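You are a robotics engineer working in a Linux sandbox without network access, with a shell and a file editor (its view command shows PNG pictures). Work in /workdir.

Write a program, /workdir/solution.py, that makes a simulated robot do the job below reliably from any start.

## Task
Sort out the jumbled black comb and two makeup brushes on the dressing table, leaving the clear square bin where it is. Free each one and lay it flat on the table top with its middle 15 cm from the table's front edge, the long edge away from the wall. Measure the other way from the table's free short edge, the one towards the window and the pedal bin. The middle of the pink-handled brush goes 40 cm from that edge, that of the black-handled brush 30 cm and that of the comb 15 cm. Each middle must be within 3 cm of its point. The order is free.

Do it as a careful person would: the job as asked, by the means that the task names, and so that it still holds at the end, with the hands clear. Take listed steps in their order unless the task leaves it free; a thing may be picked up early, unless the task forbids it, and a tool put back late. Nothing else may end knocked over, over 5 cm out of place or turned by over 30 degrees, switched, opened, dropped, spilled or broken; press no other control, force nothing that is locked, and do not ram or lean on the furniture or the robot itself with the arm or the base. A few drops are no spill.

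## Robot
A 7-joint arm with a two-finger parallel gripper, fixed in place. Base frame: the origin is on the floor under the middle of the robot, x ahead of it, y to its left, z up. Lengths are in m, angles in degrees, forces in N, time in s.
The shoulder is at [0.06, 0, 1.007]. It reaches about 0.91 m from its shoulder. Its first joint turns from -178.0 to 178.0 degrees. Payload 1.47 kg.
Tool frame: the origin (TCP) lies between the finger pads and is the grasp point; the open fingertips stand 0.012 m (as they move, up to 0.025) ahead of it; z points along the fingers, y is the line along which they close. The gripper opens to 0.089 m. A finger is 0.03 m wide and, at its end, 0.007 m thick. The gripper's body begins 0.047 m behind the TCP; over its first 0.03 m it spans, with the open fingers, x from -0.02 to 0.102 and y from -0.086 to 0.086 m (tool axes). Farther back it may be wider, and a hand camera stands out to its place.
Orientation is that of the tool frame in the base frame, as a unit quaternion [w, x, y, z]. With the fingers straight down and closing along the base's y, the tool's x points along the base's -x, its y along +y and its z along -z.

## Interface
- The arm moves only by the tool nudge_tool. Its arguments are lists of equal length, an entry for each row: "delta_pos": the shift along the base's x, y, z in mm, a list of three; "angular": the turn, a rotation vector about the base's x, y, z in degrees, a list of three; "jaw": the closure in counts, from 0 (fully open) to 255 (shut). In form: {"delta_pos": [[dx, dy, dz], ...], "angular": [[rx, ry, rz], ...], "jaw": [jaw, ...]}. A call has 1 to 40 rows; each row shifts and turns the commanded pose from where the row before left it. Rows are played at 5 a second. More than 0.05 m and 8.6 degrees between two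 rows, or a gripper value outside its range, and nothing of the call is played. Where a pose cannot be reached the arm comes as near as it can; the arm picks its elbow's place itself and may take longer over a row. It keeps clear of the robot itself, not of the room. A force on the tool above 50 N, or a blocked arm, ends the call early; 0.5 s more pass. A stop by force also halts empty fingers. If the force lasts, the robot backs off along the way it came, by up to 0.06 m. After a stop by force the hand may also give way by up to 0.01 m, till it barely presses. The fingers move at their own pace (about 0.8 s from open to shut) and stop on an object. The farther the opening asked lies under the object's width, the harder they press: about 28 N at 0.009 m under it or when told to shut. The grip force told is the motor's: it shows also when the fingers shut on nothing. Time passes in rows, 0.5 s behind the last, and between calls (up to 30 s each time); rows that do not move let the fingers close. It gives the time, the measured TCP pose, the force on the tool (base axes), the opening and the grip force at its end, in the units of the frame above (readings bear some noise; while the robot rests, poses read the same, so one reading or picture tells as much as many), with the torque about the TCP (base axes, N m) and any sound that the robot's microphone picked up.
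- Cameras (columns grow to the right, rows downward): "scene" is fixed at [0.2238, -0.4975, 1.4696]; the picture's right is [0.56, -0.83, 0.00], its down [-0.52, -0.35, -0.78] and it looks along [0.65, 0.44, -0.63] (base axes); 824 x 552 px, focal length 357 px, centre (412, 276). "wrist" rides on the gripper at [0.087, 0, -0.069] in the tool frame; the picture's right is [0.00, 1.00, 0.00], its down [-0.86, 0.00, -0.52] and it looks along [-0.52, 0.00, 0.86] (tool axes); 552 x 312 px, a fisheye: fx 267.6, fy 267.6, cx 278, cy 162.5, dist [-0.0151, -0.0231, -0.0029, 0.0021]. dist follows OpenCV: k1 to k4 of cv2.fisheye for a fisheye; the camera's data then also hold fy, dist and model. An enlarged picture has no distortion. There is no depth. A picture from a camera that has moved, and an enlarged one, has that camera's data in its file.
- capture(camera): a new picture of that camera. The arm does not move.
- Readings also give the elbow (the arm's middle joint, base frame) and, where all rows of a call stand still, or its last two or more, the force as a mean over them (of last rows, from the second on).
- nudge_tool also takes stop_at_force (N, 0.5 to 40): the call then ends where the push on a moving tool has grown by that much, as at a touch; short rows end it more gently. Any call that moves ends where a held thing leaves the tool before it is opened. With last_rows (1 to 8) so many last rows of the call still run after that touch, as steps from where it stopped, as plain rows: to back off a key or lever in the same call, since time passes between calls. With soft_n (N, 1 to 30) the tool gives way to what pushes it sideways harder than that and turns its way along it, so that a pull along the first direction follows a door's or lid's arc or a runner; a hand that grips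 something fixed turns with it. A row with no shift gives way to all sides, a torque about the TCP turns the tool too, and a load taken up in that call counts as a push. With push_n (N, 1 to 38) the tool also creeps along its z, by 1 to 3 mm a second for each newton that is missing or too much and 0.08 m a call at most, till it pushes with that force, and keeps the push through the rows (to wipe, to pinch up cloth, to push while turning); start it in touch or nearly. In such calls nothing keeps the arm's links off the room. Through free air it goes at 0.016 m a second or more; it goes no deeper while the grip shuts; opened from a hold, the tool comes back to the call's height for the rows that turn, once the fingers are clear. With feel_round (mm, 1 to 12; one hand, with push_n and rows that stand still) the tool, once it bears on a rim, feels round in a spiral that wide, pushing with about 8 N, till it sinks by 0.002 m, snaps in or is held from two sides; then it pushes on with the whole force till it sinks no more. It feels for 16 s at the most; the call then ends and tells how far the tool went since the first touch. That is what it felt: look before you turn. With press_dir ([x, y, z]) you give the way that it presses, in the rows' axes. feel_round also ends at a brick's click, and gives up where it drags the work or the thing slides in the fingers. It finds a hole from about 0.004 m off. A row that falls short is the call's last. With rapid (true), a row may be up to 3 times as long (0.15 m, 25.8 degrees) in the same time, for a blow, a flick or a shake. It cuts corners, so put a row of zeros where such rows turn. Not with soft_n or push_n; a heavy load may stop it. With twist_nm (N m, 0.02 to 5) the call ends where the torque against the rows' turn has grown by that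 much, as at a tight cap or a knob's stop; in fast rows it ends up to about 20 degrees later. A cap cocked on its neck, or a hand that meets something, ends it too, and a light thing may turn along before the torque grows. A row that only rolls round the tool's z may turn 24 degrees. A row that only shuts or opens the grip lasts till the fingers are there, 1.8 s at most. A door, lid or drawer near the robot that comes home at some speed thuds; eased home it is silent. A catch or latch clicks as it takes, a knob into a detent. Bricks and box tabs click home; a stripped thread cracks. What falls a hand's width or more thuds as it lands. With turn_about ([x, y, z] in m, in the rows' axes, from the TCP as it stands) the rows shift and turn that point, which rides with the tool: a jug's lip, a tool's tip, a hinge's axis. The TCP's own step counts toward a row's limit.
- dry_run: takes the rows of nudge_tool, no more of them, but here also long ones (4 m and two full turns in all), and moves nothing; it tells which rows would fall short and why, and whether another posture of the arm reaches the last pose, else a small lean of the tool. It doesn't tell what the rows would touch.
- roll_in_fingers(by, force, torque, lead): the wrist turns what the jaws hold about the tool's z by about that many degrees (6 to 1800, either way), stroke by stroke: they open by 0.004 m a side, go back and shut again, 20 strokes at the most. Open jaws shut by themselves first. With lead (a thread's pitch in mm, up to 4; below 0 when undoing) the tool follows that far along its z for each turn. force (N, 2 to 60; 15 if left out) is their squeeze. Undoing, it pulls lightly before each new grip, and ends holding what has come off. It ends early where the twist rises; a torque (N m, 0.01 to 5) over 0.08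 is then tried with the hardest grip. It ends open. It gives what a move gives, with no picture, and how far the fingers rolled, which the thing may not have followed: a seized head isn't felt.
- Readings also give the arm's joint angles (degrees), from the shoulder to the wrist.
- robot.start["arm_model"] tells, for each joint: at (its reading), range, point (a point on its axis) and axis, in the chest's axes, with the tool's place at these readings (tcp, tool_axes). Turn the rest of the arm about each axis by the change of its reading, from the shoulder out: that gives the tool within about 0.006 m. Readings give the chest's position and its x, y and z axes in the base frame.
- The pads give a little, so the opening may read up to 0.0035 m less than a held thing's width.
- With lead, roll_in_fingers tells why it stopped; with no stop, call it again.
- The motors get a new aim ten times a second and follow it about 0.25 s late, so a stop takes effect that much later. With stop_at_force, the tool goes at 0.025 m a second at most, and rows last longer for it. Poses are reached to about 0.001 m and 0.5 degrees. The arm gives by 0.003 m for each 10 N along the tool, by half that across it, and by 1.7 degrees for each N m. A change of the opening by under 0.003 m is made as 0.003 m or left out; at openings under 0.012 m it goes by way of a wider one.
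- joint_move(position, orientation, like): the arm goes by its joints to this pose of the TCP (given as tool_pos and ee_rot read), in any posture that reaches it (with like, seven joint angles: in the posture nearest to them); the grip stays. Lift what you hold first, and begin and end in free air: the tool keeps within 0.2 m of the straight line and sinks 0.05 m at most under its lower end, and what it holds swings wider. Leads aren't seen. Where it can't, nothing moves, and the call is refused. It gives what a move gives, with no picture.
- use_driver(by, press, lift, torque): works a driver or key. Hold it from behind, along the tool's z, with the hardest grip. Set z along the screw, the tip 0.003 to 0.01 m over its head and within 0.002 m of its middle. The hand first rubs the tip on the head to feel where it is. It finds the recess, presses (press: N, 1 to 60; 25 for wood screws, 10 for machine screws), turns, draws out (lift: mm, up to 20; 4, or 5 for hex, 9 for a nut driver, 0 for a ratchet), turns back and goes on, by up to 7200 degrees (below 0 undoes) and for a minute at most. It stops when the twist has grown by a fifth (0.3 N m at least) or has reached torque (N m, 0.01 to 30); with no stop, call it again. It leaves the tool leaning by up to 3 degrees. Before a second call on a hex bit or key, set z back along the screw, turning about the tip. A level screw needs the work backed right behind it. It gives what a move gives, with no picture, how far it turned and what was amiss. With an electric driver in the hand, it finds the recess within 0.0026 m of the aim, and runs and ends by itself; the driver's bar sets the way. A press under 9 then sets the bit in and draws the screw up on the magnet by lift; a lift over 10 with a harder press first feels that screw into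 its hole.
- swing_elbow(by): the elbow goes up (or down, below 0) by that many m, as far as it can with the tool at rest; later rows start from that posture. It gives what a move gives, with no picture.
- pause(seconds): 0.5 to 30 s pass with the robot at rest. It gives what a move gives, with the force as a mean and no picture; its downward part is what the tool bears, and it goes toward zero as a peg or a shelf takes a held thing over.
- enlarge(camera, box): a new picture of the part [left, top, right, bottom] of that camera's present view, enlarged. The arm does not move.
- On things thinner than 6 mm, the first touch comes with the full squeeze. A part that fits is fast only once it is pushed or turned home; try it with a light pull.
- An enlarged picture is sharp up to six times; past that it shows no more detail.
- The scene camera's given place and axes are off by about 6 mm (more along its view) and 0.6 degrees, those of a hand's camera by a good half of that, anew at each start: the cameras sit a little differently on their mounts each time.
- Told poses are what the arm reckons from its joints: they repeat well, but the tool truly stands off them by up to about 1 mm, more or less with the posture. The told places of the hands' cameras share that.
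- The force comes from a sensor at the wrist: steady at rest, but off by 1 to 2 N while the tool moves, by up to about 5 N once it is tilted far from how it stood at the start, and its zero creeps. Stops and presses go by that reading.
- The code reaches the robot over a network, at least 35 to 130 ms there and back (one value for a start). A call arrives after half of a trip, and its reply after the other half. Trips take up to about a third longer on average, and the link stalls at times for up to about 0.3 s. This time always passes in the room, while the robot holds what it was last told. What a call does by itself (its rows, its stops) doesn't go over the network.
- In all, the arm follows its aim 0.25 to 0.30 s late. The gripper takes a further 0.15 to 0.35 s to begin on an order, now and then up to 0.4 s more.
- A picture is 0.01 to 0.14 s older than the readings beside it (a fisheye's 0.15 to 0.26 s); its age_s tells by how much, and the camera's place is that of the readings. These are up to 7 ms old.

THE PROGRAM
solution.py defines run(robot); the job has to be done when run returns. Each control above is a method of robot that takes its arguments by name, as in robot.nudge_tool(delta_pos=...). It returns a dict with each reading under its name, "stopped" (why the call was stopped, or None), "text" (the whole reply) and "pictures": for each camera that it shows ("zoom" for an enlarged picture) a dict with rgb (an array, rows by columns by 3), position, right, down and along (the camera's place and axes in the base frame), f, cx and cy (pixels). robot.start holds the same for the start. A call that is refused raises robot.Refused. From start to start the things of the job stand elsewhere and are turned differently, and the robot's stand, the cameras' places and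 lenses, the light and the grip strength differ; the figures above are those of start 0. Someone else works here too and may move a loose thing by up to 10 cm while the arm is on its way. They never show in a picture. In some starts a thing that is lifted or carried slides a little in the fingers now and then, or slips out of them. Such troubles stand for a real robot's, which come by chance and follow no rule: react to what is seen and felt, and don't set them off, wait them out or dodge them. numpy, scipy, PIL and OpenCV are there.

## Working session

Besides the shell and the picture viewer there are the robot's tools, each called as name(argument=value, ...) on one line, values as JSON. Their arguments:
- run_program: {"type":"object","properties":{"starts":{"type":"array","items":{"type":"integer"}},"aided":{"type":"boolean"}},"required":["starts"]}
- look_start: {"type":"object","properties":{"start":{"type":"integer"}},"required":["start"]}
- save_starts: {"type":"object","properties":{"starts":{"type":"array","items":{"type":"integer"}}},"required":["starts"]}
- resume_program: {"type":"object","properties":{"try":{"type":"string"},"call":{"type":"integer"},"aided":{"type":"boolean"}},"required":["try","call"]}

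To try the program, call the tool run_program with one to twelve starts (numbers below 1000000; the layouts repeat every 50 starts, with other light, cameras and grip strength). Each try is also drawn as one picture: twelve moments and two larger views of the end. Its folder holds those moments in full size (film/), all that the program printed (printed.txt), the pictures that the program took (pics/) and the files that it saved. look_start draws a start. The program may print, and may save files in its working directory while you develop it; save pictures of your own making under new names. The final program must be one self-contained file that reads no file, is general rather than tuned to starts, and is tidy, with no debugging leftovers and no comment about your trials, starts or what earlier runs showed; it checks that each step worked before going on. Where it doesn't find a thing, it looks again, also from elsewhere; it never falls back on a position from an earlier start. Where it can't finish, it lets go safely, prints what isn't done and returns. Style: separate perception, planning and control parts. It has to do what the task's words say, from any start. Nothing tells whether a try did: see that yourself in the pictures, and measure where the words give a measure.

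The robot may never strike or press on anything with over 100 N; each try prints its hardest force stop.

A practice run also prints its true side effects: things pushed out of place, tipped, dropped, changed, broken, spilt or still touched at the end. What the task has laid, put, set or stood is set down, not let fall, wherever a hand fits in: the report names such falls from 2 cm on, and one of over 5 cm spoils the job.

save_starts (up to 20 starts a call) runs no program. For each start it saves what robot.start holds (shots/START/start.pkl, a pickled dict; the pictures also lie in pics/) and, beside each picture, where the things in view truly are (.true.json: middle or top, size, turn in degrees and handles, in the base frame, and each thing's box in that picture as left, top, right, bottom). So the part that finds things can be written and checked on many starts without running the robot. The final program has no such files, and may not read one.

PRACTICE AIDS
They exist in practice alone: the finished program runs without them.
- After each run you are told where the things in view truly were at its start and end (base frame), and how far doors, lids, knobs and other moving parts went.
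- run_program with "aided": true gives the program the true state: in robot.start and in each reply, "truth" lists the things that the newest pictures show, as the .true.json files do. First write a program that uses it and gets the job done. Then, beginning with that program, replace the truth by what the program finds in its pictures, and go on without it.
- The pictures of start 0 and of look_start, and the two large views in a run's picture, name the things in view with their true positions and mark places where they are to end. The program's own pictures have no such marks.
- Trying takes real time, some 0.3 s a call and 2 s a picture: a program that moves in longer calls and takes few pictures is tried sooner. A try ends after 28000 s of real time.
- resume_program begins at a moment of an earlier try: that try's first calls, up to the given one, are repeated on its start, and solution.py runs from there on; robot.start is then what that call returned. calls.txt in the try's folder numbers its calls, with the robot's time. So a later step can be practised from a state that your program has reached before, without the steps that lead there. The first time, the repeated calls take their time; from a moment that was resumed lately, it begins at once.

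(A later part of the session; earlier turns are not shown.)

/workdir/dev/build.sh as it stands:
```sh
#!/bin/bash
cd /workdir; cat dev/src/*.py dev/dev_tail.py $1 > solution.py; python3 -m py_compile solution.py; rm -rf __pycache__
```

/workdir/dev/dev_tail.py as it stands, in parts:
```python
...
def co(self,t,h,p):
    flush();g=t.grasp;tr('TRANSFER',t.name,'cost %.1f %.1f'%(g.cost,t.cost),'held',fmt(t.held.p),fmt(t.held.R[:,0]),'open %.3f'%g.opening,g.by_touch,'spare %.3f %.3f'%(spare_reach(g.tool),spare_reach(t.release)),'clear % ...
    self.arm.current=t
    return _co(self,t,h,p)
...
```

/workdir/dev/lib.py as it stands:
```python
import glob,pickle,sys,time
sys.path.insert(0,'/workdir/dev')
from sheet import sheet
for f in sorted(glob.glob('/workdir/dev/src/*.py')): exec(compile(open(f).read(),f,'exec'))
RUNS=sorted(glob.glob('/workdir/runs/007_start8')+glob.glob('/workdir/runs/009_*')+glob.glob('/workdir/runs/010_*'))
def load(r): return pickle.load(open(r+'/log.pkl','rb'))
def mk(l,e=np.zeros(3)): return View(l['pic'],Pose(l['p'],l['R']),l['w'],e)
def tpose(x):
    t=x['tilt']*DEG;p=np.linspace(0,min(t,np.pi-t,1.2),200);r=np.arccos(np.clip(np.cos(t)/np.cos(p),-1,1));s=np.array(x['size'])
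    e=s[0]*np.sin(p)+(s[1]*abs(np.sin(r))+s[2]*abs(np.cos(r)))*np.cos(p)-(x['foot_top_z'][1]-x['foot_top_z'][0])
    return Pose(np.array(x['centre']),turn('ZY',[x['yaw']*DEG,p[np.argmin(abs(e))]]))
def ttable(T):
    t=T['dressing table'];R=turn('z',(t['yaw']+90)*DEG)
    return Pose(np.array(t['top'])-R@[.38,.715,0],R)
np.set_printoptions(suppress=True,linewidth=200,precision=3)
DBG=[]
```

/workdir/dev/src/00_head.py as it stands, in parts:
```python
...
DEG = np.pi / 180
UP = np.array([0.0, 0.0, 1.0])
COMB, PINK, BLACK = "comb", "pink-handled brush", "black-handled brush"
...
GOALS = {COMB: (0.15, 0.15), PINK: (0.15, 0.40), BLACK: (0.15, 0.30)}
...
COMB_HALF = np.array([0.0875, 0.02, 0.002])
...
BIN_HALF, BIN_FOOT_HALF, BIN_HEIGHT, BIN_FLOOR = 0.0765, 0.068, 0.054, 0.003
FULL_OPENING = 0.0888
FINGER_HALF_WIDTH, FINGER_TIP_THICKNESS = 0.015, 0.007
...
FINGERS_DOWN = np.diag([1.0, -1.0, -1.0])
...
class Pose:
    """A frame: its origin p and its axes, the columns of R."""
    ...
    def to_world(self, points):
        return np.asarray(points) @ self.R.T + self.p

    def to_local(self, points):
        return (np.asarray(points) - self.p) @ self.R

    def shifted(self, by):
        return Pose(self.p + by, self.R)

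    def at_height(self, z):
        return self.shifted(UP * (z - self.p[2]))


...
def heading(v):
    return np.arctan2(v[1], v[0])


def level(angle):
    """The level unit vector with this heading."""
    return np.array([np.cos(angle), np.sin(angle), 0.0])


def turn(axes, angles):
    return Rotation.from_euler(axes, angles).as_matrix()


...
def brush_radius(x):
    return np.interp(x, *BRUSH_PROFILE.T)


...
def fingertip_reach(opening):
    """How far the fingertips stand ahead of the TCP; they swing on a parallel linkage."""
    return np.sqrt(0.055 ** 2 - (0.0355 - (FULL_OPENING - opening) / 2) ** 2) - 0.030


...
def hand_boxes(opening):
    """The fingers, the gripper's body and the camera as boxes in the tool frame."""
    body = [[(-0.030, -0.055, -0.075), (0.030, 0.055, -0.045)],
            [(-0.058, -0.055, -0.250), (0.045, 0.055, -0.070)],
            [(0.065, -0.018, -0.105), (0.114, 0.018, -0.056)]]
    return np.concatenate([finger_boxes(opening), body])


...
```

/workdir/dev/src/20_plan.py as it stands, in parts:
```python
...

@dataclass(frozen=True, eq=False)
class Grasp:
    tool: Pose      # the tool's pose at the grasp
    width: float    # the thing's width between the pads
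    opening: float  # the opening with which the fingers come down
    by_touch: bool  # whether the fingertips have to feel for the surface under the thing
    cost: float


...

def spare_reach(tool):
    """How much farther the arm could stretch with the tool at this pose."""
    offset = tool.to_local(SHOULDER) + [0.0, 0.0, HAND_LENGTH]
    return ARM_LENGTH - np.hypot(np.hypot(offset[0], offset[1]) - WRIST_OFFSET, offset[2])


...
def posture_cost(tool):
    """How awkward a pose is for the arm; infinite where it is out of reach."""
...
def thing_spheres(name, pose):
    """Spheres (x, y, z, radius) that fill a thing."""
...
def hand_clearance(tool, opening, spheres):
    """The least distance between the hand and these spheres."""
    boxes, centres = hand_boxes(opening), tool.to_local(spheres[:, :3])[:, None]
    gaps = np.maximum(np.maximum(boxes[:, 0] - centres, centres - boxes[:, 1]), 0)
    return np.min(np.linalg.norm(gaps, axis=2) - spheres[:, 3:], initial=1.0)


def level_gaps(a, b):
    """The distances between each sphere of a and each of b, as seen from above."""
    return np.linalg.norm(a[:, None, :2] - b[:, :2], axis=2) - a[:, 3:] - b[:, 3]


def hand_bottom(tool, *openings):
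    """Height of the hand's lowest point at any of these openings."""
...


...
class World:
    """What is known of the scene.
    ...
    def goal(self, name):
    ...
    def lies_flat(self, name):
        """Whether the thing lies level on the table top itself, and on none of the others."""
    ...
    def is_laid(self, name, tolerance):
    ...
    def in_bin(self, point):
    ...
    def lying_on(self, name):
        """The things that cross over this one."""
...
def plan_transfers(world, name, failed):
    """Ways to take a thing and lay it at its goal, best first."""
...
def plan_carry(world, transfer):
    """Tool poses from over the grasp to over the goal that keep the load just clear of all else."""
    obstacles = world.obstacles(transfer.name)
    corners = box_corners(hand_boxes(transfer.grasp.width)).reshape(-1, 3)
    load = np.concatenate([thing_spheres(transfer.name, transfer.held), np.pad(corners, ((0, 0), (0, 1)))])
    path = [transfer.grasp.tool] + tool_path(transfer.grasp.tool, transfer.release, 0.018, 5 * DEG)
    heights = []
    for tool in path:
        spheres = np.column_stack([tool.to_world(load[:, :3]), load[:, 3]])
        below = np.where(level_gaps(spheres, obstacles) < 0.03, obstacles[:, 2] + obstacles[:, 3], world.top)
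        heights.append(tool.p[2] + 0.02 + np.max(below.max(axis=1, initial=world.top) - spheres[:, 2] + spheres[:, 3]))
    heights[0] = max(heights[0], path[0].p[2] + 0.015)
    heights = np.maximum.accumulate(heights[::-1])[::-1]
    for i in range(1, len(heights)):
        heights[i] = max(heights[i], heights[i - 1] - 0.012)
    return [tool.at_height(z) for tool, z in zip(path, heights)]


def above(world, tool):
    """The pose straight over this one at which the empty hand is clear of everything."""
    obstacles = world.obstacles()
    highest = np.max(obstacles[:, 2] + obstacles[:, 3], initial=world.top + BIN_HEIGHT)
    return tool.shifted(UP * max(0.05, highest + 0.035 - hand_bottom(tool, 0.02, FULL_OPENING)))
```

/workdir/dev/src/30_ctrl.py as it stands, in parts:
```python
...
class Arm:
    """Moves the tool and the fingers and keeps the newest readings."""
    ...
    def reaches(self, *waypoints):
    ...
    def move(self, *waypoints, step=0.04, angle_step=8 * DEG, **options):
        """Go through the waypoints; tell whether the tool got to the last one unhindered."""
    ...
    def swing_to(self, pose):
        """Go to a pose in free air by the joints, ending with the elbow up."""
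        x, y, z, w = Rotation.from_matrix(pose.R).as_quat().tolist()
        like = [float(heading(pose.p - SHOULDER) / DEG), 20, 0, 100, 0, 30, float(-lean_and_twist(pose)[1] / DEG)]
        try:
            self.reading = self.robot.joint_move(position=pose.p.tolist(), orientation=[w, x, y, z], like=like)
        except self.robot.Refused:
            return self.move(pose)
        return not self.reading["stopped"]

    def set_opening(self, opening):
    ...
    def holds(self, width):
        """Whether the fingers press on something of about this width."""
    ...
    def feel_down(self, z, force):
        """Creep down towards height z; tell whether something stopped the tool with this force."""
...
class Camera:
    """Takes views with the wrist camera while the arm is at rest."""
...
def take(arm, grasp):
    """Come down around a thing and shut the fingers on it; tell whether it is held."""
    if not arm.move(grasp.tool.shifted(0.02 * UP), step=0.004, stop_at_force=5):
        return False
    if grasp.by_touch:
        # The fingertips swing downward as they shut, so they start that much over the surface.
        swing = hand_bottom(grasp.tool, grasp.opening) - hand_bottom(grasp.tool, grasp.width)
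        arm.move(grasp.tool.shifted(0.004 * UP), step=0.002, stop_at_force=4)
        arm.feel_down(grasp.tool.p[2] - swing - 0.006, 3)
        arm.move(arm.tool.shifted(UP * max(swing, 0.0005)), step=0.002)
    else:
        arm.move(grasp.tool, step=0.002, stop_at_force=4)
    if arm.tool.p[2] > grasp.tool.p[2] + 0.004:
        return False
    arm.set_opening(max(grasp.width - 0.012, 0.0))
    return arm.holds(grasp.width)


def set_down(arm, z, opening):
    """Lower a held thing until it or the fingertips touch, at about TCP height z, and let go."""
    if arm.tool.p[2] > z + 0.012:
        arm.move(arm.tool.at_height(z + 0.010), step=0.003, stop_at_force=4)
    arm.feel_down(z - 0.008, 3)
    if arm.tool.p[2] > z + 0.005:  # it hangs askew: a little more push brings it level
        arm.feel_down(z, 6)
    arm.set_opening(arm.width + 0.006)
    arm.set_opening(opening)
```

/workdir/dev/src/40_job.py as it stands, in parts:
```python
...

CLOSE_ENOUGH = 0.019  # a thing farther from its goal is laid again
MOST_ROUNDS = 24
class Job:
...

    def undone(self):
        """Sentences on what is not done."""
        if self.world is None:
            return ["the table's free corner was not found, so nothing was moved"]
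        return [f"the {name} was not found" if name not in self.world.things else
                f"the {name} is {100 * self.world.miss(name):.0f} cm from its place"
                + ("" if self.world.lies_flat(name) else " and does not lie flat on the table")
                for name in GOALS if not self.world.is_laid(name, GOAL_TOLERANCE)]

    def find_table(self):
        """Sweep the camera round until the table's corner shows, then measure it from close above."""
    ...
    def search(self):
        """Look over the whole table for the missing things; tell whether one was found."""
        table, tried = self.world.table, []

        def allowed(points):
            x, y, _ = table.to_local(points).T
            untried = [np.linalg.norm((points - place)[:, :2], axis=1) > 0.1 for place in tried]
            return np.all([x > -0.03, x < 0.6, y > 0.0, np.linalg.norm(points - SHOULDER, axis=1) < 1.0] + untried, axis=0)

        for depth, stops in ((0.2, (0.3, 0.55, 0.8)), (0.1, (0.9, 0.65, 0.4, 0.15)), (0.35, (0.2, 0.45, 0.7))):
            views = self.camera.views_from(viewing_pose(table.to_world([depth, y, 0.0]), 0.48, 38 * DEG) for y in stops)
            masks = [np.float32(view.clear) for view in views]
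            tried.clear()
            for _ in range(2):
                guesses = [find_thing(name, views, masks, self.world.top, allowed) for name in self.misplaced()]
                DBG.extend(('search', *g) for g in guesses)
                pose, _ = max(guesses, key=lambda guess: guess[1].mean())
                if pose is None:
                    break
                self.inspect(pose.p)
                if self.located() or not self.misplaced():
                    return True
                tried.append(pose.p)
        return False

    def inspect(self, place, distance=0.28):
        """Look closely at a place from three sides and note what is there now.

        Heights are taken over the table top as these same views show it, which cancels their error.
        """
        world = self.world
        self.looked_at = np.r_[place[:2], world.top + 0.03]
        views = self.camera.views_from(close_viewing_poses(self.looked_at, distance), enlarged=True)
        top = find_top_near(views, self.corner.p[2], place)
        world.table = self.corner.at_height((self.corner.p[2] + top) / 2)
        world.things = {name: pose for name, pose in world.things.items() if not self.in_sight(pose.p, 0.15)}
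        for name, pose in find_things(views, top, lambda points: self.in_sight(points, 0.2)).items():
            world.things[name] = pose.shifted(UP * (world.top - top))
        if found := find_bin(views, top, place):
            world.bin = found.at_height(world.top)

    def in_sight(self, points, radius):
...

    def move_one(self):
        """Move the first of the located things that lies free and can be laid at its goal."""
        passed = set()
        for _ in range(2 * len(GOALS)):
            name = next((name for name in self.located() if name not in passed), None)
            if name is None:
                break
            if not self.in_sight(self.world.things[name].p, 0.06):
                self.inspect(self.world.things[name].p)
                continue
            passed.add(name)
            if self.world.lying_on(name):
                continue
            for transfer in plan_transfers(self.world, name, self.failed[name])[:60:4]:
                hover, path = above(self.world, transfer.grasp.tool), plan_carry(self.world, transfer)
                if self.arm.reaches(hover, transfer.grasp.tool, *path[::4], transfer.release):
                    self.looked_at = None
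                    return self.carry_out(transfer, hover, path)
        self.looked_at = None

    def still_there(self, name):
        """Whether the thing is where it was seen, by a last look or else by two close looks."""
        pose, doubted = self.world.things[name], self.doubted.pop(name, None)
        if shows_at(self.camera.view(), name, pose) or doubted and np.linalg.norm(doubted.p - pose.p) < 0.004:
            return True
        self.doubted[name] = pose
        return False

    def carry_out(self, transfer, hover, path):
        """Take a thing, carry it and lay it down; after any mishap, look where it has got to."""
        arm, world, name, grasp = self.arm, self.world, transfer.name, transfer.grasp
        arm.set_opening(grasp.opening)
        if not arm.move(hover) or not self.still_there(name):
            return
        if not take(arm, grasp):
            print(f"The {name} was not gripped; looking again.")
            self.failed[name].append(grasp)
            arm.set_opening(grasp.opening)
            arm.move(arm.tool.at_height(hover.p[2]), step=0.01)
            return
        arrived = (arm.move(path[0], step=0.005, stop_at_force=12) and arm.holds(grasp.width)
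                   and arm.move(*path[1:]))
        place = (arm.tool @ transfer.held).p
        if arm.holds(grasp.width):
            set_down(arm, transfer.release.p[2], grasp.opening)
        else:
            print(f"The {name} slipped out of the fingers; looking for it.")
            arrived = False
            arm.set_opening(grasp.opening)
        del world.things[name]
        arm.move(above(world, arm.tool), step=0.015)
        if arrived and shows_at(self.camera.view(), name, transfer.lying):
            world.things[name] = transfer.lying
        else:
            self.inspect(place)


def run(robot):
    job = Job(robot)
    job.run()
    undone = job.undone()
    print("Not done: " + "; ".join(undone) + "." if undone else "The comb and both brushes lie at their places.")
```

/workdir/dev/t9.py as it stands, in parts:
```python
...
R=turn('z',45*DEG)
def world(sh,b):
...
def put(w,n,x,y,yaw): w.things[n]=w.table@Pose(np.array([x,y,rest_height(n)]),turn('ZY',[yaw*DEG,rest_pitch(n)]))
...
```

```bash
cd /workdir && for r in runs/013_*; do echo $r; grep "^    bin" $r/trace.txt | awk '$NF>0.06' | tr -d '\n'; echo; done
python3 - <<'E'
def edit(p,*pairs):
    s=open(p).read()
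    for a,b in pairs:
        assert s.count(a)==1,(p,a,s.count(a))
        s=s.replace(a,b)
    open(p,'w').write(s)
edit('dev/src/00_head.py',
('''    """The fingers, the gripper's body and the camera as boxes in the tool frame."""
    body = [[(-0.030''','''    """The fingers, the space between them, the gripper's body and the camera as boxes in the tool frame."""
    body = [[(-FINGER_HALF_WIDTH, -opening / 2, -0.045), (FINGER_HALF_WIDTH, opening / 2, fingertip_reach(opening))],
            [(-0.030'''))
edit('dev/src/20_plan.py',
('''def spare_reach(tool):''','''@dataclass(frozen=True, eq=False)
class Shove:
    tool: Pose         # the tool's pose with the shut fingertips on the thing
    shift: np.ndarray  # the level way along which they draw it
    cost: float


def spare_reach(tool):'''),
('''    heights = []
    for tool in path:''','''    heights, ground = [], world.top + (BIN_HEIGHT if world.bin is None else 0.0)
    for tool in path:'''),
('''obstacles[:, 2] + obstacles[:, 3], world.top)
        heights.append(tool.p[2] + 0.02 + np.max(below.max(axis=1, initial=world.top)''','''obstacles[:, 2] + obstacles[:, 3], ground)
        heights.append(tool.p[2] + 0.02 + np.max(below.max(axis=1, initial=ground)'''),
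('''def above(world, tool):''','''def shove_ways(world, name):
    """Level shifts, with their costs, that take a thing into the open without pushing anything else.

    A brush goes only lengthwise, as it would otherwise roll away.
    """
    pose, obstacles = world.things[name], world.obstacles(name)

    def gap(shift):
        return level_gaps(thing_spheres(name, pose.shifted(shift)), obstacles).min(initial=0.0)

    for angle, length in itertools.product(range(0, 360, 45 if name == COMB else 180), (0.05, 0.08, 0.11)):
        shift = length * level(heading(pose.R[:, 0]) + angle * DEG)
        on_table = world.table.to_local(pose.p + shift)[:2].min() > 0.06
        if on_table and min(gap(t * shift) for t in np.linspace(0.2, 1, 5)) > gap(np.zeros(3)) - 0.006:
            room = level_gaps(np.r_[pose.p + shift, 0.0][None], obstacles).min(initial=0.07)
            yield shift, 20 * length - 100 * room


def plan_shoves(world, name):
    """Ways to draw a hemmed-in thing into the open under the shut fingertips, best first."""
    ways, obstacles, shoves = list(shove_ways(world, name)), world.obstacles(name), []
    thickness = COMB_HALF[2] if name == COMB else brush_radius(0.0)
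    for aside, roll, pitch, twist in itertools.product(
            (0.0, -0.009, 0.009), (0, -10, 10), range(-30, 31, 10), (-90, 90)):
        tips = world.things[name] @ Pose(np.array([0.0, aside, thickness]),
                                         turn("XYZ", np.array([roll, pitch, twist]) * DEG) @ FINGERS_DOWN)
        tool = tips.shifted(-tips.R[:, 2] * fingertip_reach(0.0))
        for shift, cost in ways:
            cost += max(posture_cost(tool), posture_cost(tool.shifted(shift))) + 1.0 * bool(aside) + 3.0 * bool(roll)
            clearance = min(hand_clearance(tool.shifted(t * shift), 0.0, obstacles) for t in (0, 0.5, 1))
            if np.isfinite(cost) and clearance > 0.0:
                shoves.append(Shove(tool, shift, cost + (max(0.0, 0.008 - clearance) / 0.003) ** 2))
    return sorted(shoves, key=lambda shove: shove.cost)


def above(world, tool):'''))
edit('dev/src/30_ctrl.py',
('''        """Go to a pose in free air by the joints, ending with the elbow up."""
''','''        """Rise to a pose's height and go there by the joints, ending with the elbow up."""
        if self.tool.p[2] < pose.p[2] - 0.05:
            self.move(self.tool.at_height(pose.p[2]))
'''),
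('''    if arm.tool.p[2] > grasp.tool.p[2] + 0.004:
        return False''','''    if arm.tool.p[2] > grasp.tool.p[2] + (0.010 if grasp.by_touch else 0.005):
        return False'''),
('''def set_down(arm''','''def draw_along(arm, shove):
    """Put the shut fingertips on a thing and draw it over the table with a light push."""
    z = shove.tool.p[2]
    if arm.move(shove.tool.at_height(z + 0.012), step=0.004, stop_at_force=4) and arm.feel_down(z - 0.006, 3):
        arm.move(arm.tool.shifted(shove.shift), step=0.004, push_n=4, press_dir=[0, 0, -1])


def set_down(arm'''))
p='dev/src/40_job.py';s=open(p).read()
a=s.index('CLOSE_ENOUGH =');b=s.index('    def undone(')
s=s[:a]+'''CLOSE_ENOUGH = 0.018  # a thing farther from its goal is laid again
MOST_ROUNDS, MOST_IDLE_ROUNDS, PATIENCE = 30, 4, 3
NEAR, MIDDLING, FAR = 0.28, 0.33, 0.42  # distances from which the camera inspects a place


class Job:
    """Looks, moves the topmost misplaced thing to its goal, and looks again till all lie right."""

    def __init__(self, robot):
        self.arm = Arm(robot)
        self.camera = Camera(robot, self.arm)
        self.corner = None     # the table's frame as measured at its free front corner
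        self.world = None
        self.looked_at = None  # the middle of the last close look, while nothing was touched since
        self.doubted = {}      # poses that the look before the grasp did not bear out
        self.fallen = set()    # things that slipped out, and so have yet to be set down
        self.attempts = dict.fromkeys(GOALS, 0)
        self.failed = {name: [] for name in GOALS}

    def run(self):
        self.corner = self.find_table()
        if self.corner is None:
            return
        self.world, idle_rounds = World(self.corner, {}), 0
        for _ in range(MOST_ROUNDS):
            if not self.misplaced():
                self.inspect(np.mean([self.world.goal(name) for name in GOALS], axis=0), MIDDLING)
                if not self.misplaced():
                    return
            if not self.located() and not self.search():
                return
            idle_rounds = 0 if self.move_one() else idle_rounds + 1
            if idle_rounds == MOST_IDLE_ROUNDS:
                return

    def let_go(self):
        """Set down whatever the fingers hold, and take the hand away from it."""
        if self.world is not None and self.arm.holds(self.arm.width):
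            set_down(self.arm, self.world.top + fingertip_reach(self.arm.width), self.arm.width + 0.02)
            self.arm.move(above(self.world, self.arm.tool), step=0.015)

    def misplaced(self):
        return [name for name in GOALS if name in self.fallen or not self.world.is_laid(name, CLOSE_ENOUGH)]

    def located(self):
        """The misplaced things whose places are known: those on top first, the troublesome ones last."""
        names = [name for name in self.misplaced() if name in self.world.things]
        return sorted(names, key=lambda name: (len(self.world.lying_on(name)), self.attempts[name] // PATIENCE))

'''+s[b:]
a=s.index('    def move_one(');b=s.index('    def still_there(')
s=s[:a]+'''    def lies_free(self, name):
        """Whether a misplaced thing has nothing on it, by a close look that still holds."""
        for distance in (NEAR, MIDDLING):
            pose = self.world.things.get(name)
            if pose is not None and (self.world.bin is None or not self.in_sight(pose.p, 0.06)):
                self.inspect(pose.p, distance)
        return name in self.located() and not self.world.lying_on(name)

    def move_one(self):
        """Lay one thing at its goal, or else draw one into the open; tell whether either was tried."""
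        stuck = []
        for name in filter(self.lies_free, self.located()):
            if len(self.failed[name]) >= PATIENCE and self.try_shove(name) or self.try_transfer(name):
                return True
            stuck.append(name)
        if any(map(self.try_shove, filter(self.lies_free, stuck))):
            return True
        self.looked_at = None
        return False

    def try_transfer(self, name):
        for transfer in plan_transfers(self.world, name, self.failed[name])[:60:4]:
            hover, path = above(self.world, transfer.grasp.tool), plan_carry(self.world, transfer)
            if self.arm.reaches(hover, transfer.grasp.tool, *path[::4], transfer.release):
                if self.approach(name, hover, transfer.grasp.opening):
                    self.carry_out(transfer, hover, path)
                return True
        return False

    def try_shove(self, name):
        for shove in plan_shoves(self.world, name)[:30:3]:
            hover = above(self.world, shove.tool)
            if self.arm.reaches(hover, shove.tool, shove.tool.shifted(shove.shift)):
                if self.approach(name, hover, FULL_OPENING):
                    print(f"The {name} cannot be taken where it lies; drawing it into the open.")
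                    self.arm.set_opening(0.0)
                    draw_along(self.arm, shove)
                    self.arm.move(self.arm.tool.at_height(hover.p[2]), step=0.01)
                    self.failed[name].clear()
                    self.inspect(self.arm.tool.p)
                return True
        return False

    def approach(self, name, hover, opening):
        """Bring the hand over a thing; tell whether it got there and the thing has not moved."""
        self.looked_at = None
        self.attempts[name] += 1
        self.arm.set_opening(opening)
        return self.arm.move(hover) and self.still_there(name)

'''+s[b:]
open(p,'w').write(s)
edit(p,
('''        arm.set_opening(grasp.opening)
        if not arm.move(hover) or not self.still_there(name):
            return
''','''        self.fallen.discard(name)
'''),
('''            arrived = False
''','''            arrived = False
            self.fallen.add(name)
'''),
('distance=0.28):','distance=NEAR):'),
('''                pose, _ = max(guesses, key=lambda guess: guess[1].mean())
                if pose is None:
                    break
                self.inspect(pose.p)
''','''                pose, fits = max(guesses, key=lambda guess: guess[1].mean())
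                if fits.max() < 0.3:
                    break
                self.inspect(pose.p, NEAR if fits.mean() > 0.5 else FAR)  # a doubtful place may lie among tall things
'''),
('''    job.run()
''','''    try:
        job.run()
    except robot.Refused as refusal:
        print(f"The robot refused a call: {refusal}")
        job.let_go()
'''))
E
cat >> dev/t9.py <<'E'
  for b in ((.2,.575),(.33,.565),(.07,.575)):
    for n,yaw in ((COMB,0),(PINK,180),(BLACK,0),(PINK,175),(BLACK,5)):
        for gap in (.016,.024):
            w=world((-.45,.48),b);put(w,n,b[0]-.01,b[1]-.068-gap-(n==COMB)*.005,yaw);t=time.time()
            S=plan_shoves(w,n)
            print(b,n,yaw,gap,len(S),S and ('%.1f'%S[0].cost,S[0].shift@R,'clear %.4f'%hand_clearance(S[0].tool,0,w.obstacles(n)),S[0].tool.R[:,2]@R),'%.1fs'%(time.time()-t))
E
python3 dev/t9.py; grep -h "search" runs/01[123]_*/trace.txt | awk 'NR%3==1' | cut -c1-90
```

```text
runs/013_start55
    bin [0.434, 0.504, 0.785] 0.408    bin [0.434, 0.504, 0.786] 0.452    bin [0.434, 0.504, 0.789] 0.464    bin [0.433, 0.504, 0.792] 0.357    bin [0.434, 0.504, 0.789] 0.469
runs/013_start56
    bin [0.505, 0.575, 0.78] 0.353
runs/013_start57
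    bin [0.433, 0.505, 0.779] 0.414    bin [0.433, 0.505, 0.781] 0.411    bin [0.433, 0.505, 0.778] 0.477    bin [0.433, 0.505, 0.778] 0.455    bin [0.433, 0.505, 0.779] 0.463
runs/013_start60
    bin [0.443, 0.584, 0.784] 0.396    bin [0.443, 0.584, 0.79] 0.394    bin [0.443, 0.584, 0.788] 0.431    bin [0.443, 0.584, 0.787] 0.438    bin [0.443, 0.584, 0.789] 0.447    bin [0.443, 0.585, 0.787] 0.480
runs/013_start65
    bin [0.421, 0.492, 0.788] 0.479    bin [0.421, 0.492, 0.788] 0.528    bin [0.421, 0.492, 0.788] 0.429    bin [0.421, 0.492, 0.789] 0.547    bin [0.421, 0.491, 0.787] 0.178
runs/013_start66
    bin [0.411, 0.549, 0.783] 0.368    bin [0.411, 0.55, 0.783] 0.405    bin [0.411, 0.55, 0.783] 0.406    bin [0.411, 0.549, 0.785] 0.413    bin [0.411, 0.559, 0.781] 0.348    bin [0.411, 0.559, 0.781] 0.478    bin [0.411, 0.559, 0.782] 0.476
runs/013_start67
    bin [0.85, 0.049, 1.563] 0.503    bin [0.849, 0.049, 1.563] 0.584    bin [0.85, 0.049, -0.008] 0.584    bin [0.849, 0.049, -0.006] 0.618    bin [0.85, 0.049, 1.564] 0.584
runs/013_start69
    bin [0.496, 0.498, 0.783] 0.428    bin [0.496, 0.498, 0.784] 0.407    bin [0.496, 0.498, 0.784] 0.462    bin [0.497, 0.499, 0.785] 0.418    bin [0.496, 0.498, 0.787] 0.477    bin [0.497, 0.489, 0.803] 0.399
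(0.2, 0.575) comb ['16:31.0', '24:31.0', '32:27.2', '40:23.0', '48:20.1', '56:17.0', '64:11.7', '72:10.9'] 0.6s
(0.2, 0.575) pink-handled brush ['16:-', '24:15.5', '32:9.9', '40:6.5', '48:4.0', '56:1.9', '64:1.9', '72:1.4'] 1.3s
(0.2, 0.575) black-handled brush ['16:-', '24:15.7', '32:9.9', '40:6.5', '48:4.0', '56:1.9', '64:1.9', '72:1.4'] 1.5s
(0.33, 0.565) comb ['16:31.0', '24:31.0', '32:27.2', '40:23.0', '48:20.1', '56:18.9', '64:13.4', '72:13.1'] 0.4s
(0.33, 0.565) pink-handled brush ['16:-', '24:-', '32:12.0', '40:8.6', '48:5.6', '56:3.4', '64:3.0', '72:3.0'] 0.9s
(0.33, 0.565) black-handled brush ['16:-', '24:16.5', '32:12.5', '40:9.2', '48:5.3', '56:4.1', '64:4.0', '72:2.9'] 1.0s
['20:13.7', '24:15.1', '28:8.0', '32:4.1', '36:2.5', '40:2.0', '44:2.0', '48:2.0']
['20:-', '24:13.9', '28:7.9', '32:4.1', '36:2.7', '40:2.0', '44:2.0', '48:2.0']
(0.2, 0.575) comb 0 0.016 312 ('-3.8', array([-0.  , -0.08,  0.  ]), 'clear 0.0065', array([ 0.,  0., -1.])) 2.1s
(0.2, 0.575) comb 0 0.024 632 ('-4.9', array([-0.  , -0.05,  0.  ]), 'clear 0.0055', array([ 0.,  0., -1.])) 2.1s
(0.2, 0.575) pink-handled brush 180 0.016 96 ('2.9', array([-0.11, -0.  ,  0.  ]), 'clear 0.0056', array([-0.06 ,  0.174, -0.983])) 0.5s
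(0.2, 0.575) pink-handled brush 180 0.024 234 ('-1.1', array([-0.11, -0.  ,  0.  ]), 'clear 0.0095', array([-0.061,  0.   , -0.998])) 0.5s
(0.2, 0.575) black-handled brush 0 0.016 92 ('2.9', array([-0.11,  0.  ,  0.  ]), 'clear 0.0056', array([ 0.06 ,  0.174, -0.983])) 0.5s
(0.2, 0.575) black-handled brush 0 0.024 230 ('-1.1', array([-0.11,  0.  ,  0.  ]), 'clear 0.0095', array([ 0.061,  0.   , -0.998])) 0.5s
(0.2, 0.575) pink-handled brush 175 0.016 52 ('5.3', array([ 0.05 , -0.004,  0.   ]), 'clear 0.0050', array([ 0.129,  0.16 , -0.979])) 0.5s
(0.2, 0.575) pink-handled brush 175 0.024 140 ('0.5', array([ 0.05 , -0.004,  0.   ]), 'clear 0.0070', array([ 0.113, -0.01 , -0.994])) 0.5s
(0.2, 0.575) black-handled brush 5 0.016 64 ('2.9', array([-0.11, -0.01,  0.  ]), 'clear 0.0055', array([ 0.217,  0.191, -0.957])) 0.5s
(0.2, 0.575) black-handled brush 5 0.024 184 ('-1.5', array([-0.11, -0.01,  0.  ]), 'clear 0.0088', array([ 0.061,  0.005, -0.998])) 0.5s
(0.33, 0.565) comb 0 0.016 56 ('0.8', array([-0.057, -0.057,  0.   ]), 'clear 0.0048', array([ 0.342,  0.163, -0.925])) 2.1s
(0.33, 0.565) comb 0 0.024 118 ('-1.0', array([-0.  , -0.05,  0.  ]), 'clear 0.0103', array([ 0.342,  0.163, -0.925])) 2.1s
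(0.33, 0.565) pink-handled brush 180 0.016 28 ('3.6', array([-0.11, -0.  ,  0.  ]), 'clear 0.0055', array([ 0.285,  0.163, -0.945])) 0.5s
(0.33, 0.565) pink-handled brush 180 0.024 68 ('-0.5', array([-0.11, -0.  ,  0.  ]), 'clear 0.0095', array([ 0.284,  0.   , -0.959])) 0.5s
(0.33, 0.565) black-handled brush 0 0.016 40 ('3.5', array([-0.11,  0.  ,  0.  ]), 'clear 0.0056', array([ 0.398,  0.163, -0.903])) 0.5s
(0.33, 0.565) black-handled brush 0 0.024 96 ('-0.5', array([-0.11,  0.  ,  0.  ]), 'clear 0.0095', array([ 0.399, -0.   , -0.917])) 0.5s
(0.33, 0.565) pink-handled brush 175 0.016 14 ('9.5', array([-0.11,  0.01,  0.  ]), 'clear 0.0037', array([ 0.298,  0.138, -0.945])) 0.5s
(0.33, 0.565) pink-handled brush 175 0.024 32 ('1.7', array([-0.11,  0.01,  0.  ]), 'clear 0.0063', array([ 0.283, -0.025, -0.959])) 0.5s
(0.33, 0.565) black-handled brush 5 0.016 36 ('3.2', array([-0.11, -0.01,  0.  ]), 'clear 0.0057', array([ 0.382,  0.197, -0.903])) 0.5s
(0.33, 0.565) black-handled brush 5 0.024 96 ('-0.9', array([-0.11, -0.01,  0.  ]), 'clear 0.0095', array([ 0.397,  0.035, -0.917])) 0.5s
(0.07, 0.575) comb 0 0.016 228 ('-3.7', array([ 0.057, -0.057,  0.   ]), 'clear 0.0065', array([ 0.,  0., -1.])) 1.2s
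(0.07, 0.575) comb 0 0.024 456 ('-4.9', array([-0.  , -0.05,  0.  ]), 'clear 0.0055', array([ 0.,  0., -1.])) 1.3s
(0.07, 0.575) pink-handled brush 180 0.016 68 ('4.8', array([ 0.11, -0.  ,  0.  ]), 'clear 0.0056', array([-0.06 ,  0.174, -0.983])) 0.2s
(0.07, 0.575) pink-handled brush 180 0.024 164 ('0.7', array([ 0.11, -0.  ,  0.  ]), 'clear 0.0095', array([-0.061,  0.   , -0.998])) 0.2s
(0.07, 0.575) black-handled brush 0 0.016 64 ('4.8', array([0.11, 0.  , 0.  ]), 'clear 0.0056', array([ 0.06 ,  0.174, -0.983])) 0.3s
(0.07, 0.575) black-handled brush 0 0.024 164 ('0.7', array([0.11, 0.  , 0.  ]), 'clear 0.0095', array([ 0.061,  0.   , -0.998])) 0.2s
(0.07, 0.575) pink-handled brush 175 0.016 50 ('4.6', array([ 0.11, -0.01,  0.  ]), 'clear 0.0056', array([-0.217,  0.191, -0.957])) 0.2s
(0.07, 0.575) pink-handled brush 175 0.024 140 ('0.1', array([ 0.11, -0.01,  0.  ]), 'clear 0.0088', array([-0.061,  0.005, -0.998])) 0.2s
(0.07, 0.575) black-handled brush 5 0.016 16 ('10.4', array([0.05 , 0.004, 0.   ]), 'clear 0.0055', array([ 0.217,  0.191, -0.957])) 0.2s
(0.07, 0.575) black-handled brush 5 0.024 72 ('2.6', array([0.05 , 0.004, 0.   ]), 'clear 0.0088', array([ 0.061,  0.005, -0.998])) 0.2s
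    search [0.588 0.576 0.8147 y-145 p-0 r-0] [0.71, 0.73, 0.71]
    search [0.452 0.579 0.8136 y35 p1 r0] [0.63, 0.67, 0.52]
    search [0.870 0.043 0.8139 y170 p-1 r1] [0.69, 0.64, 0.65]
    search [0.471 0.604 0.8131 y35 p-0 r1] [0.57, 0.64, 0.53]
    search [0.570 0.623 0.8135 y-145 p-1 r2] [0.72, 0.7, 0.73]
    search [0.363 0.457 0.8148 y-145 p-1 r-0] [0.37, 0.59, 0.62]
    search [0.315 0.507 0.8127 y35 p-1 r2] [0.48, 0.51, 0.67]
    search [0.205 0.617 0.8168 y-145 p0 r-2] [0.7, 0.66, 0.66]
    search [0.360 0.489 0.8151 y-145 p2 r4] [0.34, 0.71, 0.48]
    search [0.866 0.037 0.8136 y-11 p0 r-1] [0.74, 0.72, 0.74]
    search [0.248 0.572 0.8142 y-145 p0 r0] [0.6, 0.68, 0.68]
    search [0.498 0.560 0.8149 y-145 p-0 r-2] [0.67, 0.69, 0.53]
    search [0.498 0.625 0.8154 y35 p1 r-0] [0.64, 0.66, 0.65]
    search [0.514 0.645 0.8143 y-145 p-1 r-3] [0.62, 0.7, 0.68]
    search [0.349 0.481 0.8143 y-146 p2 r-1] [0.16, 0.63, 0.09]
    search [0.440 0.500 0.8130 y-145 p-0 r1] [0.57, 0.67, 0.56]
    search [0.514 0.570 0.8139 y-145 p0 r1] [0.76, 0.75, 0.74]
    search [0.440 0.500 0.8136 y34 p-0 r-1] [0.45, 0.64, 0.49]
    search [0.452 0.578 0.8127 y-145 p1 r1] [0.62, 0.67, 0.59]
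    search [0.428 0.487 0.8138 y35 p-0 r-0] [0.29, 0.65, 0.42]
    search [0.420 0.545 0.8122 y35 p0 r-2] [0.55, 0.64, 0.5]
    search [0.852 0.041 0.8147 y170 p0 r0] [0.7, 0.69, 0.69]
    search [0.503 0.494 0.8142 y-145 p-1 r-1] [0.54, 0.69, 0.59]
```

```bash
cd /workdir && cat > dev/ed.py <<'E'
def edit(p,*pairs):
    p='/workdir/dev/src/'+p
    s=open(p).read()
    for a,b in pairs:
        assert s.count(a)==1,(p,a,s.count(a))
        s=s.replace(a,b)
    open(p,'w').write(s)
E
python3 - <<'E'
exec(open('/workdir/dev/ed.py').read())
edit('20_plan.py',("[:2].min() > 0.06","[:2].min() > 0.08"),
('''    ways, obstacles, shoves = list(''','''    if not world.lies_flat(name) or world.in_bin(world.things[name].p):
        return []
    ways, obstacles, shoves = list('''))
edit('40_job.py',
('''            if len(self.failed[name]) >= PATIENCE and self.try_shove(name) or self.try_transfer(name):
                return True
            stuck.append(name)
        if any(map(self.try_shove, filter(self.lies_free, stuck))):
            return True
''','''            if len(self.failed[name]) < PATIENCE and self.try_transfer(name, FAIR_COST):
                return True
            stuck.append(name)
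        for name in filter(self.lies_free, stuck):
            if self.try_shove(name) or self.try_transfer(name, np.inf):
                return True
'''),
('''    def try_transfer(self, name):
        for transfer in plan_transfers(self.world, name, self.failed[name])[:60:4]:
''','''    def try_transfer(self, name, most_cost):
        for transfer in plan_transfers(self.world, name, self.failed[name])[:60:4]:
            if transfer.cost > most_cost:
                break
'''),
('''MOST_ROUNDS, MOST_IDLE_ROUNDS, PATIENCE = 30, 4, 3
''','''FAIR_COST = 16.0      # a costlier transfer is only a last resort
PATIENCE = 3          # attempts on a thing before something else is tried
MOST_ROUNDS, MOST_IDLE_ROUNDS = 30, 4
'''),
('''key=lambda guess: guess[1].mean())''','''key=lambda guess: guess[1].mean() + guess[1].max())'''),
('''                self.inspect(pose.p, NEAR if fits.mean() > 0.5 else FAR)  # a doubtful place may lie among tall things
''','''                if fits.max() > 0.55:
                    self.inspect(pose.p)
                else:  # a doubtful place may lie among tall things, so the hand stays well above it
                    self.inspect(pose.p, FAR)
                    self.looked_at = None
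'''))
E
cat > dev/hem_tail.py <<'E'

# lay a thing beside the bin (or the pink brush) and push it up against it
_co3=Job.carry_out;_tt=Job.try_transfer;DONE=set()
def tt(self,name,c):
    w=self.world;arm=self.arm
    if name in DONE: return _tt(self,name,c)
    DONE.add(name);g=GOALS[name]
    b=w.table.to_local(w.bin.p)
    if name==BLACK: q=w.table.to_local(w.things[PINK].p);x,y=q[0],q[1]-.022
    else: x,y=b[0]-.015,b[1]-BIN_FOOT_HALF-(.024 if name==COMB else .018)
    GOALS[name]=(x,y-.05);_tt(self,name,99);GOALS[name]=g
    R=min((w.table.R@turn('XYZ',[25*DEG,-l*DEG,t*DEG])@FINGERS_DOWN for t in(0,180) for l in (0,10,20,30)),key=lambda R:posture_cost(Pose(w.table.to_world([x,y-.03,.025]),R)))
    def at(yy):
        t=Pose(w.table.to_world([x,yy,0])-R[:,2]*.025,R);return t.shifted(UP*(.7612-hand_bottom(t,0)+(name!=COMB)*.001))
    half=.02 if name==COMB else .007
    arm.set_opening(0);arm.move(above(w,at(y-.11)),at(y-.11).shifted(.01*UP));arm.move(at(y-.11),step=.002,stop_at_force=4)
    arm.move(at(y-half-(.0 if name==COMB else .006)),step=.003);arm.move(at(y-.07),above(w,at(y-.07)),step=.01)
    print('DEV hemmed',name);self.inspect(w.table.to_world([x,y,0]))
    return True
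Job.try_transfer=tt
E
dev/build.sh dev/hem_tail.py
```

```text
(no output)
```

run_program(starts=[2,10,21])

```text
start 2: the program ran to its end; ended at 568 s after 317 calls; force stops 0; side effects: makeup brush doesn't lie flat; picture: runs/015_start2/film.png
truly, at the start (base frame, m): comb middle [0.36, 0.487, 0.816], turned 35.0 degrees; dressing table top [0.431, 0.771, 0.76], turned -45.0 degrees; makeup brush middle [0.347, 0.492, 0.792], turned -89.0 degrees; makeup brush middle [0.353, 0.494, 0.779], turned 0.0 degrees; square bin middle [0.353, 0.494, 0.787], turned -45.0 degrees
truly, at the end (base frame, m): comb middle [0.671, 0.206, 0.762], turned 45.0 degrees; dressing table top [0.431, 0.771, 0.76], turned -45.0 degrees; makeup brush middle [0.494, 0.379, 0.767], turned -138.0 degrees; makeup brush middle [0.563, 0.312, 0.766], turned 45.0 degrees; beauty fridge door middle [0.869, 0.517, 0.902], turned to 0.0 degrees (shut 0.0, open 115.0); square bin middle [0.329, 0.517, 0.787], turned -45.0 degrees
truly, parts that move: kitchen scale tare button slides from 0 (shut) to 2 (open) mm: -0 at the start, -0 to -0 on the way, -0 at the end; upper table drawer slides from 0 (shut) to 460 (open) mm: 0 at the start, 0 to 0 on the way, 0 at the end; beauty fridge door turns from 0 (shut) to 115 (open) degrees: 0 at the start, 0 to 0 on the way, 0 at the end
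DEV hemmed comb
DEV hemmed pink-handled brush
DEV hemmed black-handled brush
The comb cannot be taken where it lies; drawing it into the open.
The comb and both brushes lie at their places.

start 10: the program ran to its end; ended at 849 s after 491 calls; force stops 0; side effects: makeup brush doesn't lie flat; picture: runs/015_start10/film.png
truly, at the start (base frame, m): comb middle [0.449, 0.577, 0.816], turned 35.0 degrees; dressing table top [0.431, 0.771, 0.76], turned -45.0 degrees; makeup brush middle [0.437, 0.582, 0.792], turned -89.0 degrees; makeup brush middle [0.443, 0.584, 0.779], turned 0.0 degrees; square bin middle [0.442, 0.584, 0.787], turned -45.0 degrees
truly, at the end (base frame, m): comb middle [0.672, 0.206, 0.762], turned 45.0 degrees; dressing table top [0.431, 0.771, 0.76], turned -45.0 degrees; makeup brush middle [0.493, 0.386, 0.768], turned -131.0 degrees; makeup brush middle [0.569, 0.31, 0.768], turned 48.0 degrees; beauty fridge door middle [0.869, 0.517, 0.902], turned to 0.0 degrees (shut 0.0, open 115.0); square bin middle [0.434, 0.593, 0.787], turned -44.0 degrees
truly, parts that move: kitchen scale tare button slides from 0 (shut) to 2 (open) mm: -0 at the start, -0 to -0 on the way, -0 at the end; beauty fridge door turns from 0 (shut) to 115 (open) degrees: 0 at the start, 0 to 0 on the way, 0 at the end; upper table drawer slides from 0 (shut) to 460 (open) mm: 0 at the start, 0 to 0 on the way, 0 at the end
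DEV hemmed comb
DEV hemmed pink-handled brush
The pink-handled brush was not gripped; looking again.
The pink-handled brush was not gripped; looking again.
DEV hemmed black-handled brush
The pink-handled brush cannot be taken where it lies; drawing it into the open.
The comb cannot be taken where it lies; drawing it into the open.
The comb slipped out of the fingers; looking for it.
The comb slipped out of the fingers; looking for it.
The black-handled brush slipped out of the fingers; looking for it.
The comb slipped out of the fingers; looking for it.
The comb slipped out of the fingers; looking for it.
The comb and both brushes lie at their places.

start 21: the program ran to its end; ended at 645 s after 351 calls; force stops 0; side effects: makeup brush doesn't lie flat; picture: runs/015_start21/film.png
truly, at the start (base frame, m): comb middle [0.561, 0.618, 0.816], turned 35.0 degrees; dressing table top [0.502, 0.771, 0.76], turned -45.0 degrees; makeup brush middle [0.549, 0.623, 0.792], turned -89.0 degrees; makeup brush middle [0.554, 0.625, 0.779], turned 0.0 degrees; square bin middle [0.554, 0.625, 0.787], turned -45.0 degrees
truly, at the end (base frame, m): comb middle [0.744, 0.205, 0.762], turned 45.0 degrees; dressing table top [0.502, 0.771, 0.76], turned -45.0 degrees; makeup brush middle [0.565, 0.377, 0.766], turned -135.0 degrees; makeup brush middle [0.636, 0.313, 0.768], turned 41.0 degrees; beauty fridge door middle [0.94, 0.517, 0.902], turned to 0.0 degrees (shut 0.0, open 115.0); square bin middle [0.544, 0.64, 0.787], turned -47.0 degrees
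truly, parts that move: kitchen scale tare button slides from 0 (shut) to 2 (open) mm: -0 at the start, -0 to -0 on the way, -0 at the end; beauty fridge door turns from 0 (shut) to 115 (open) degrees: 0 at the start, 0 to 0 on the way, 0 at the end; upper table drawer slides from 0 (shut) to 460 (open) mm: 0 at the start, 0 to 0 on the way, 0 at the end
DEV hemmed comb
DEV hemmed pink-handled brush
DEV hemmed black-handled brush
The pink-handled brush cannot be taken where it lies; drawing it into the open.
The comb cannot be taken where it lies; drawing it into the open.
The comb was not gripped; looking again.
The comb was not gripped; looking again.
The comb cannot be taken where it lies; drawing it into the open.
The comb and both brushes lie at their places.
```

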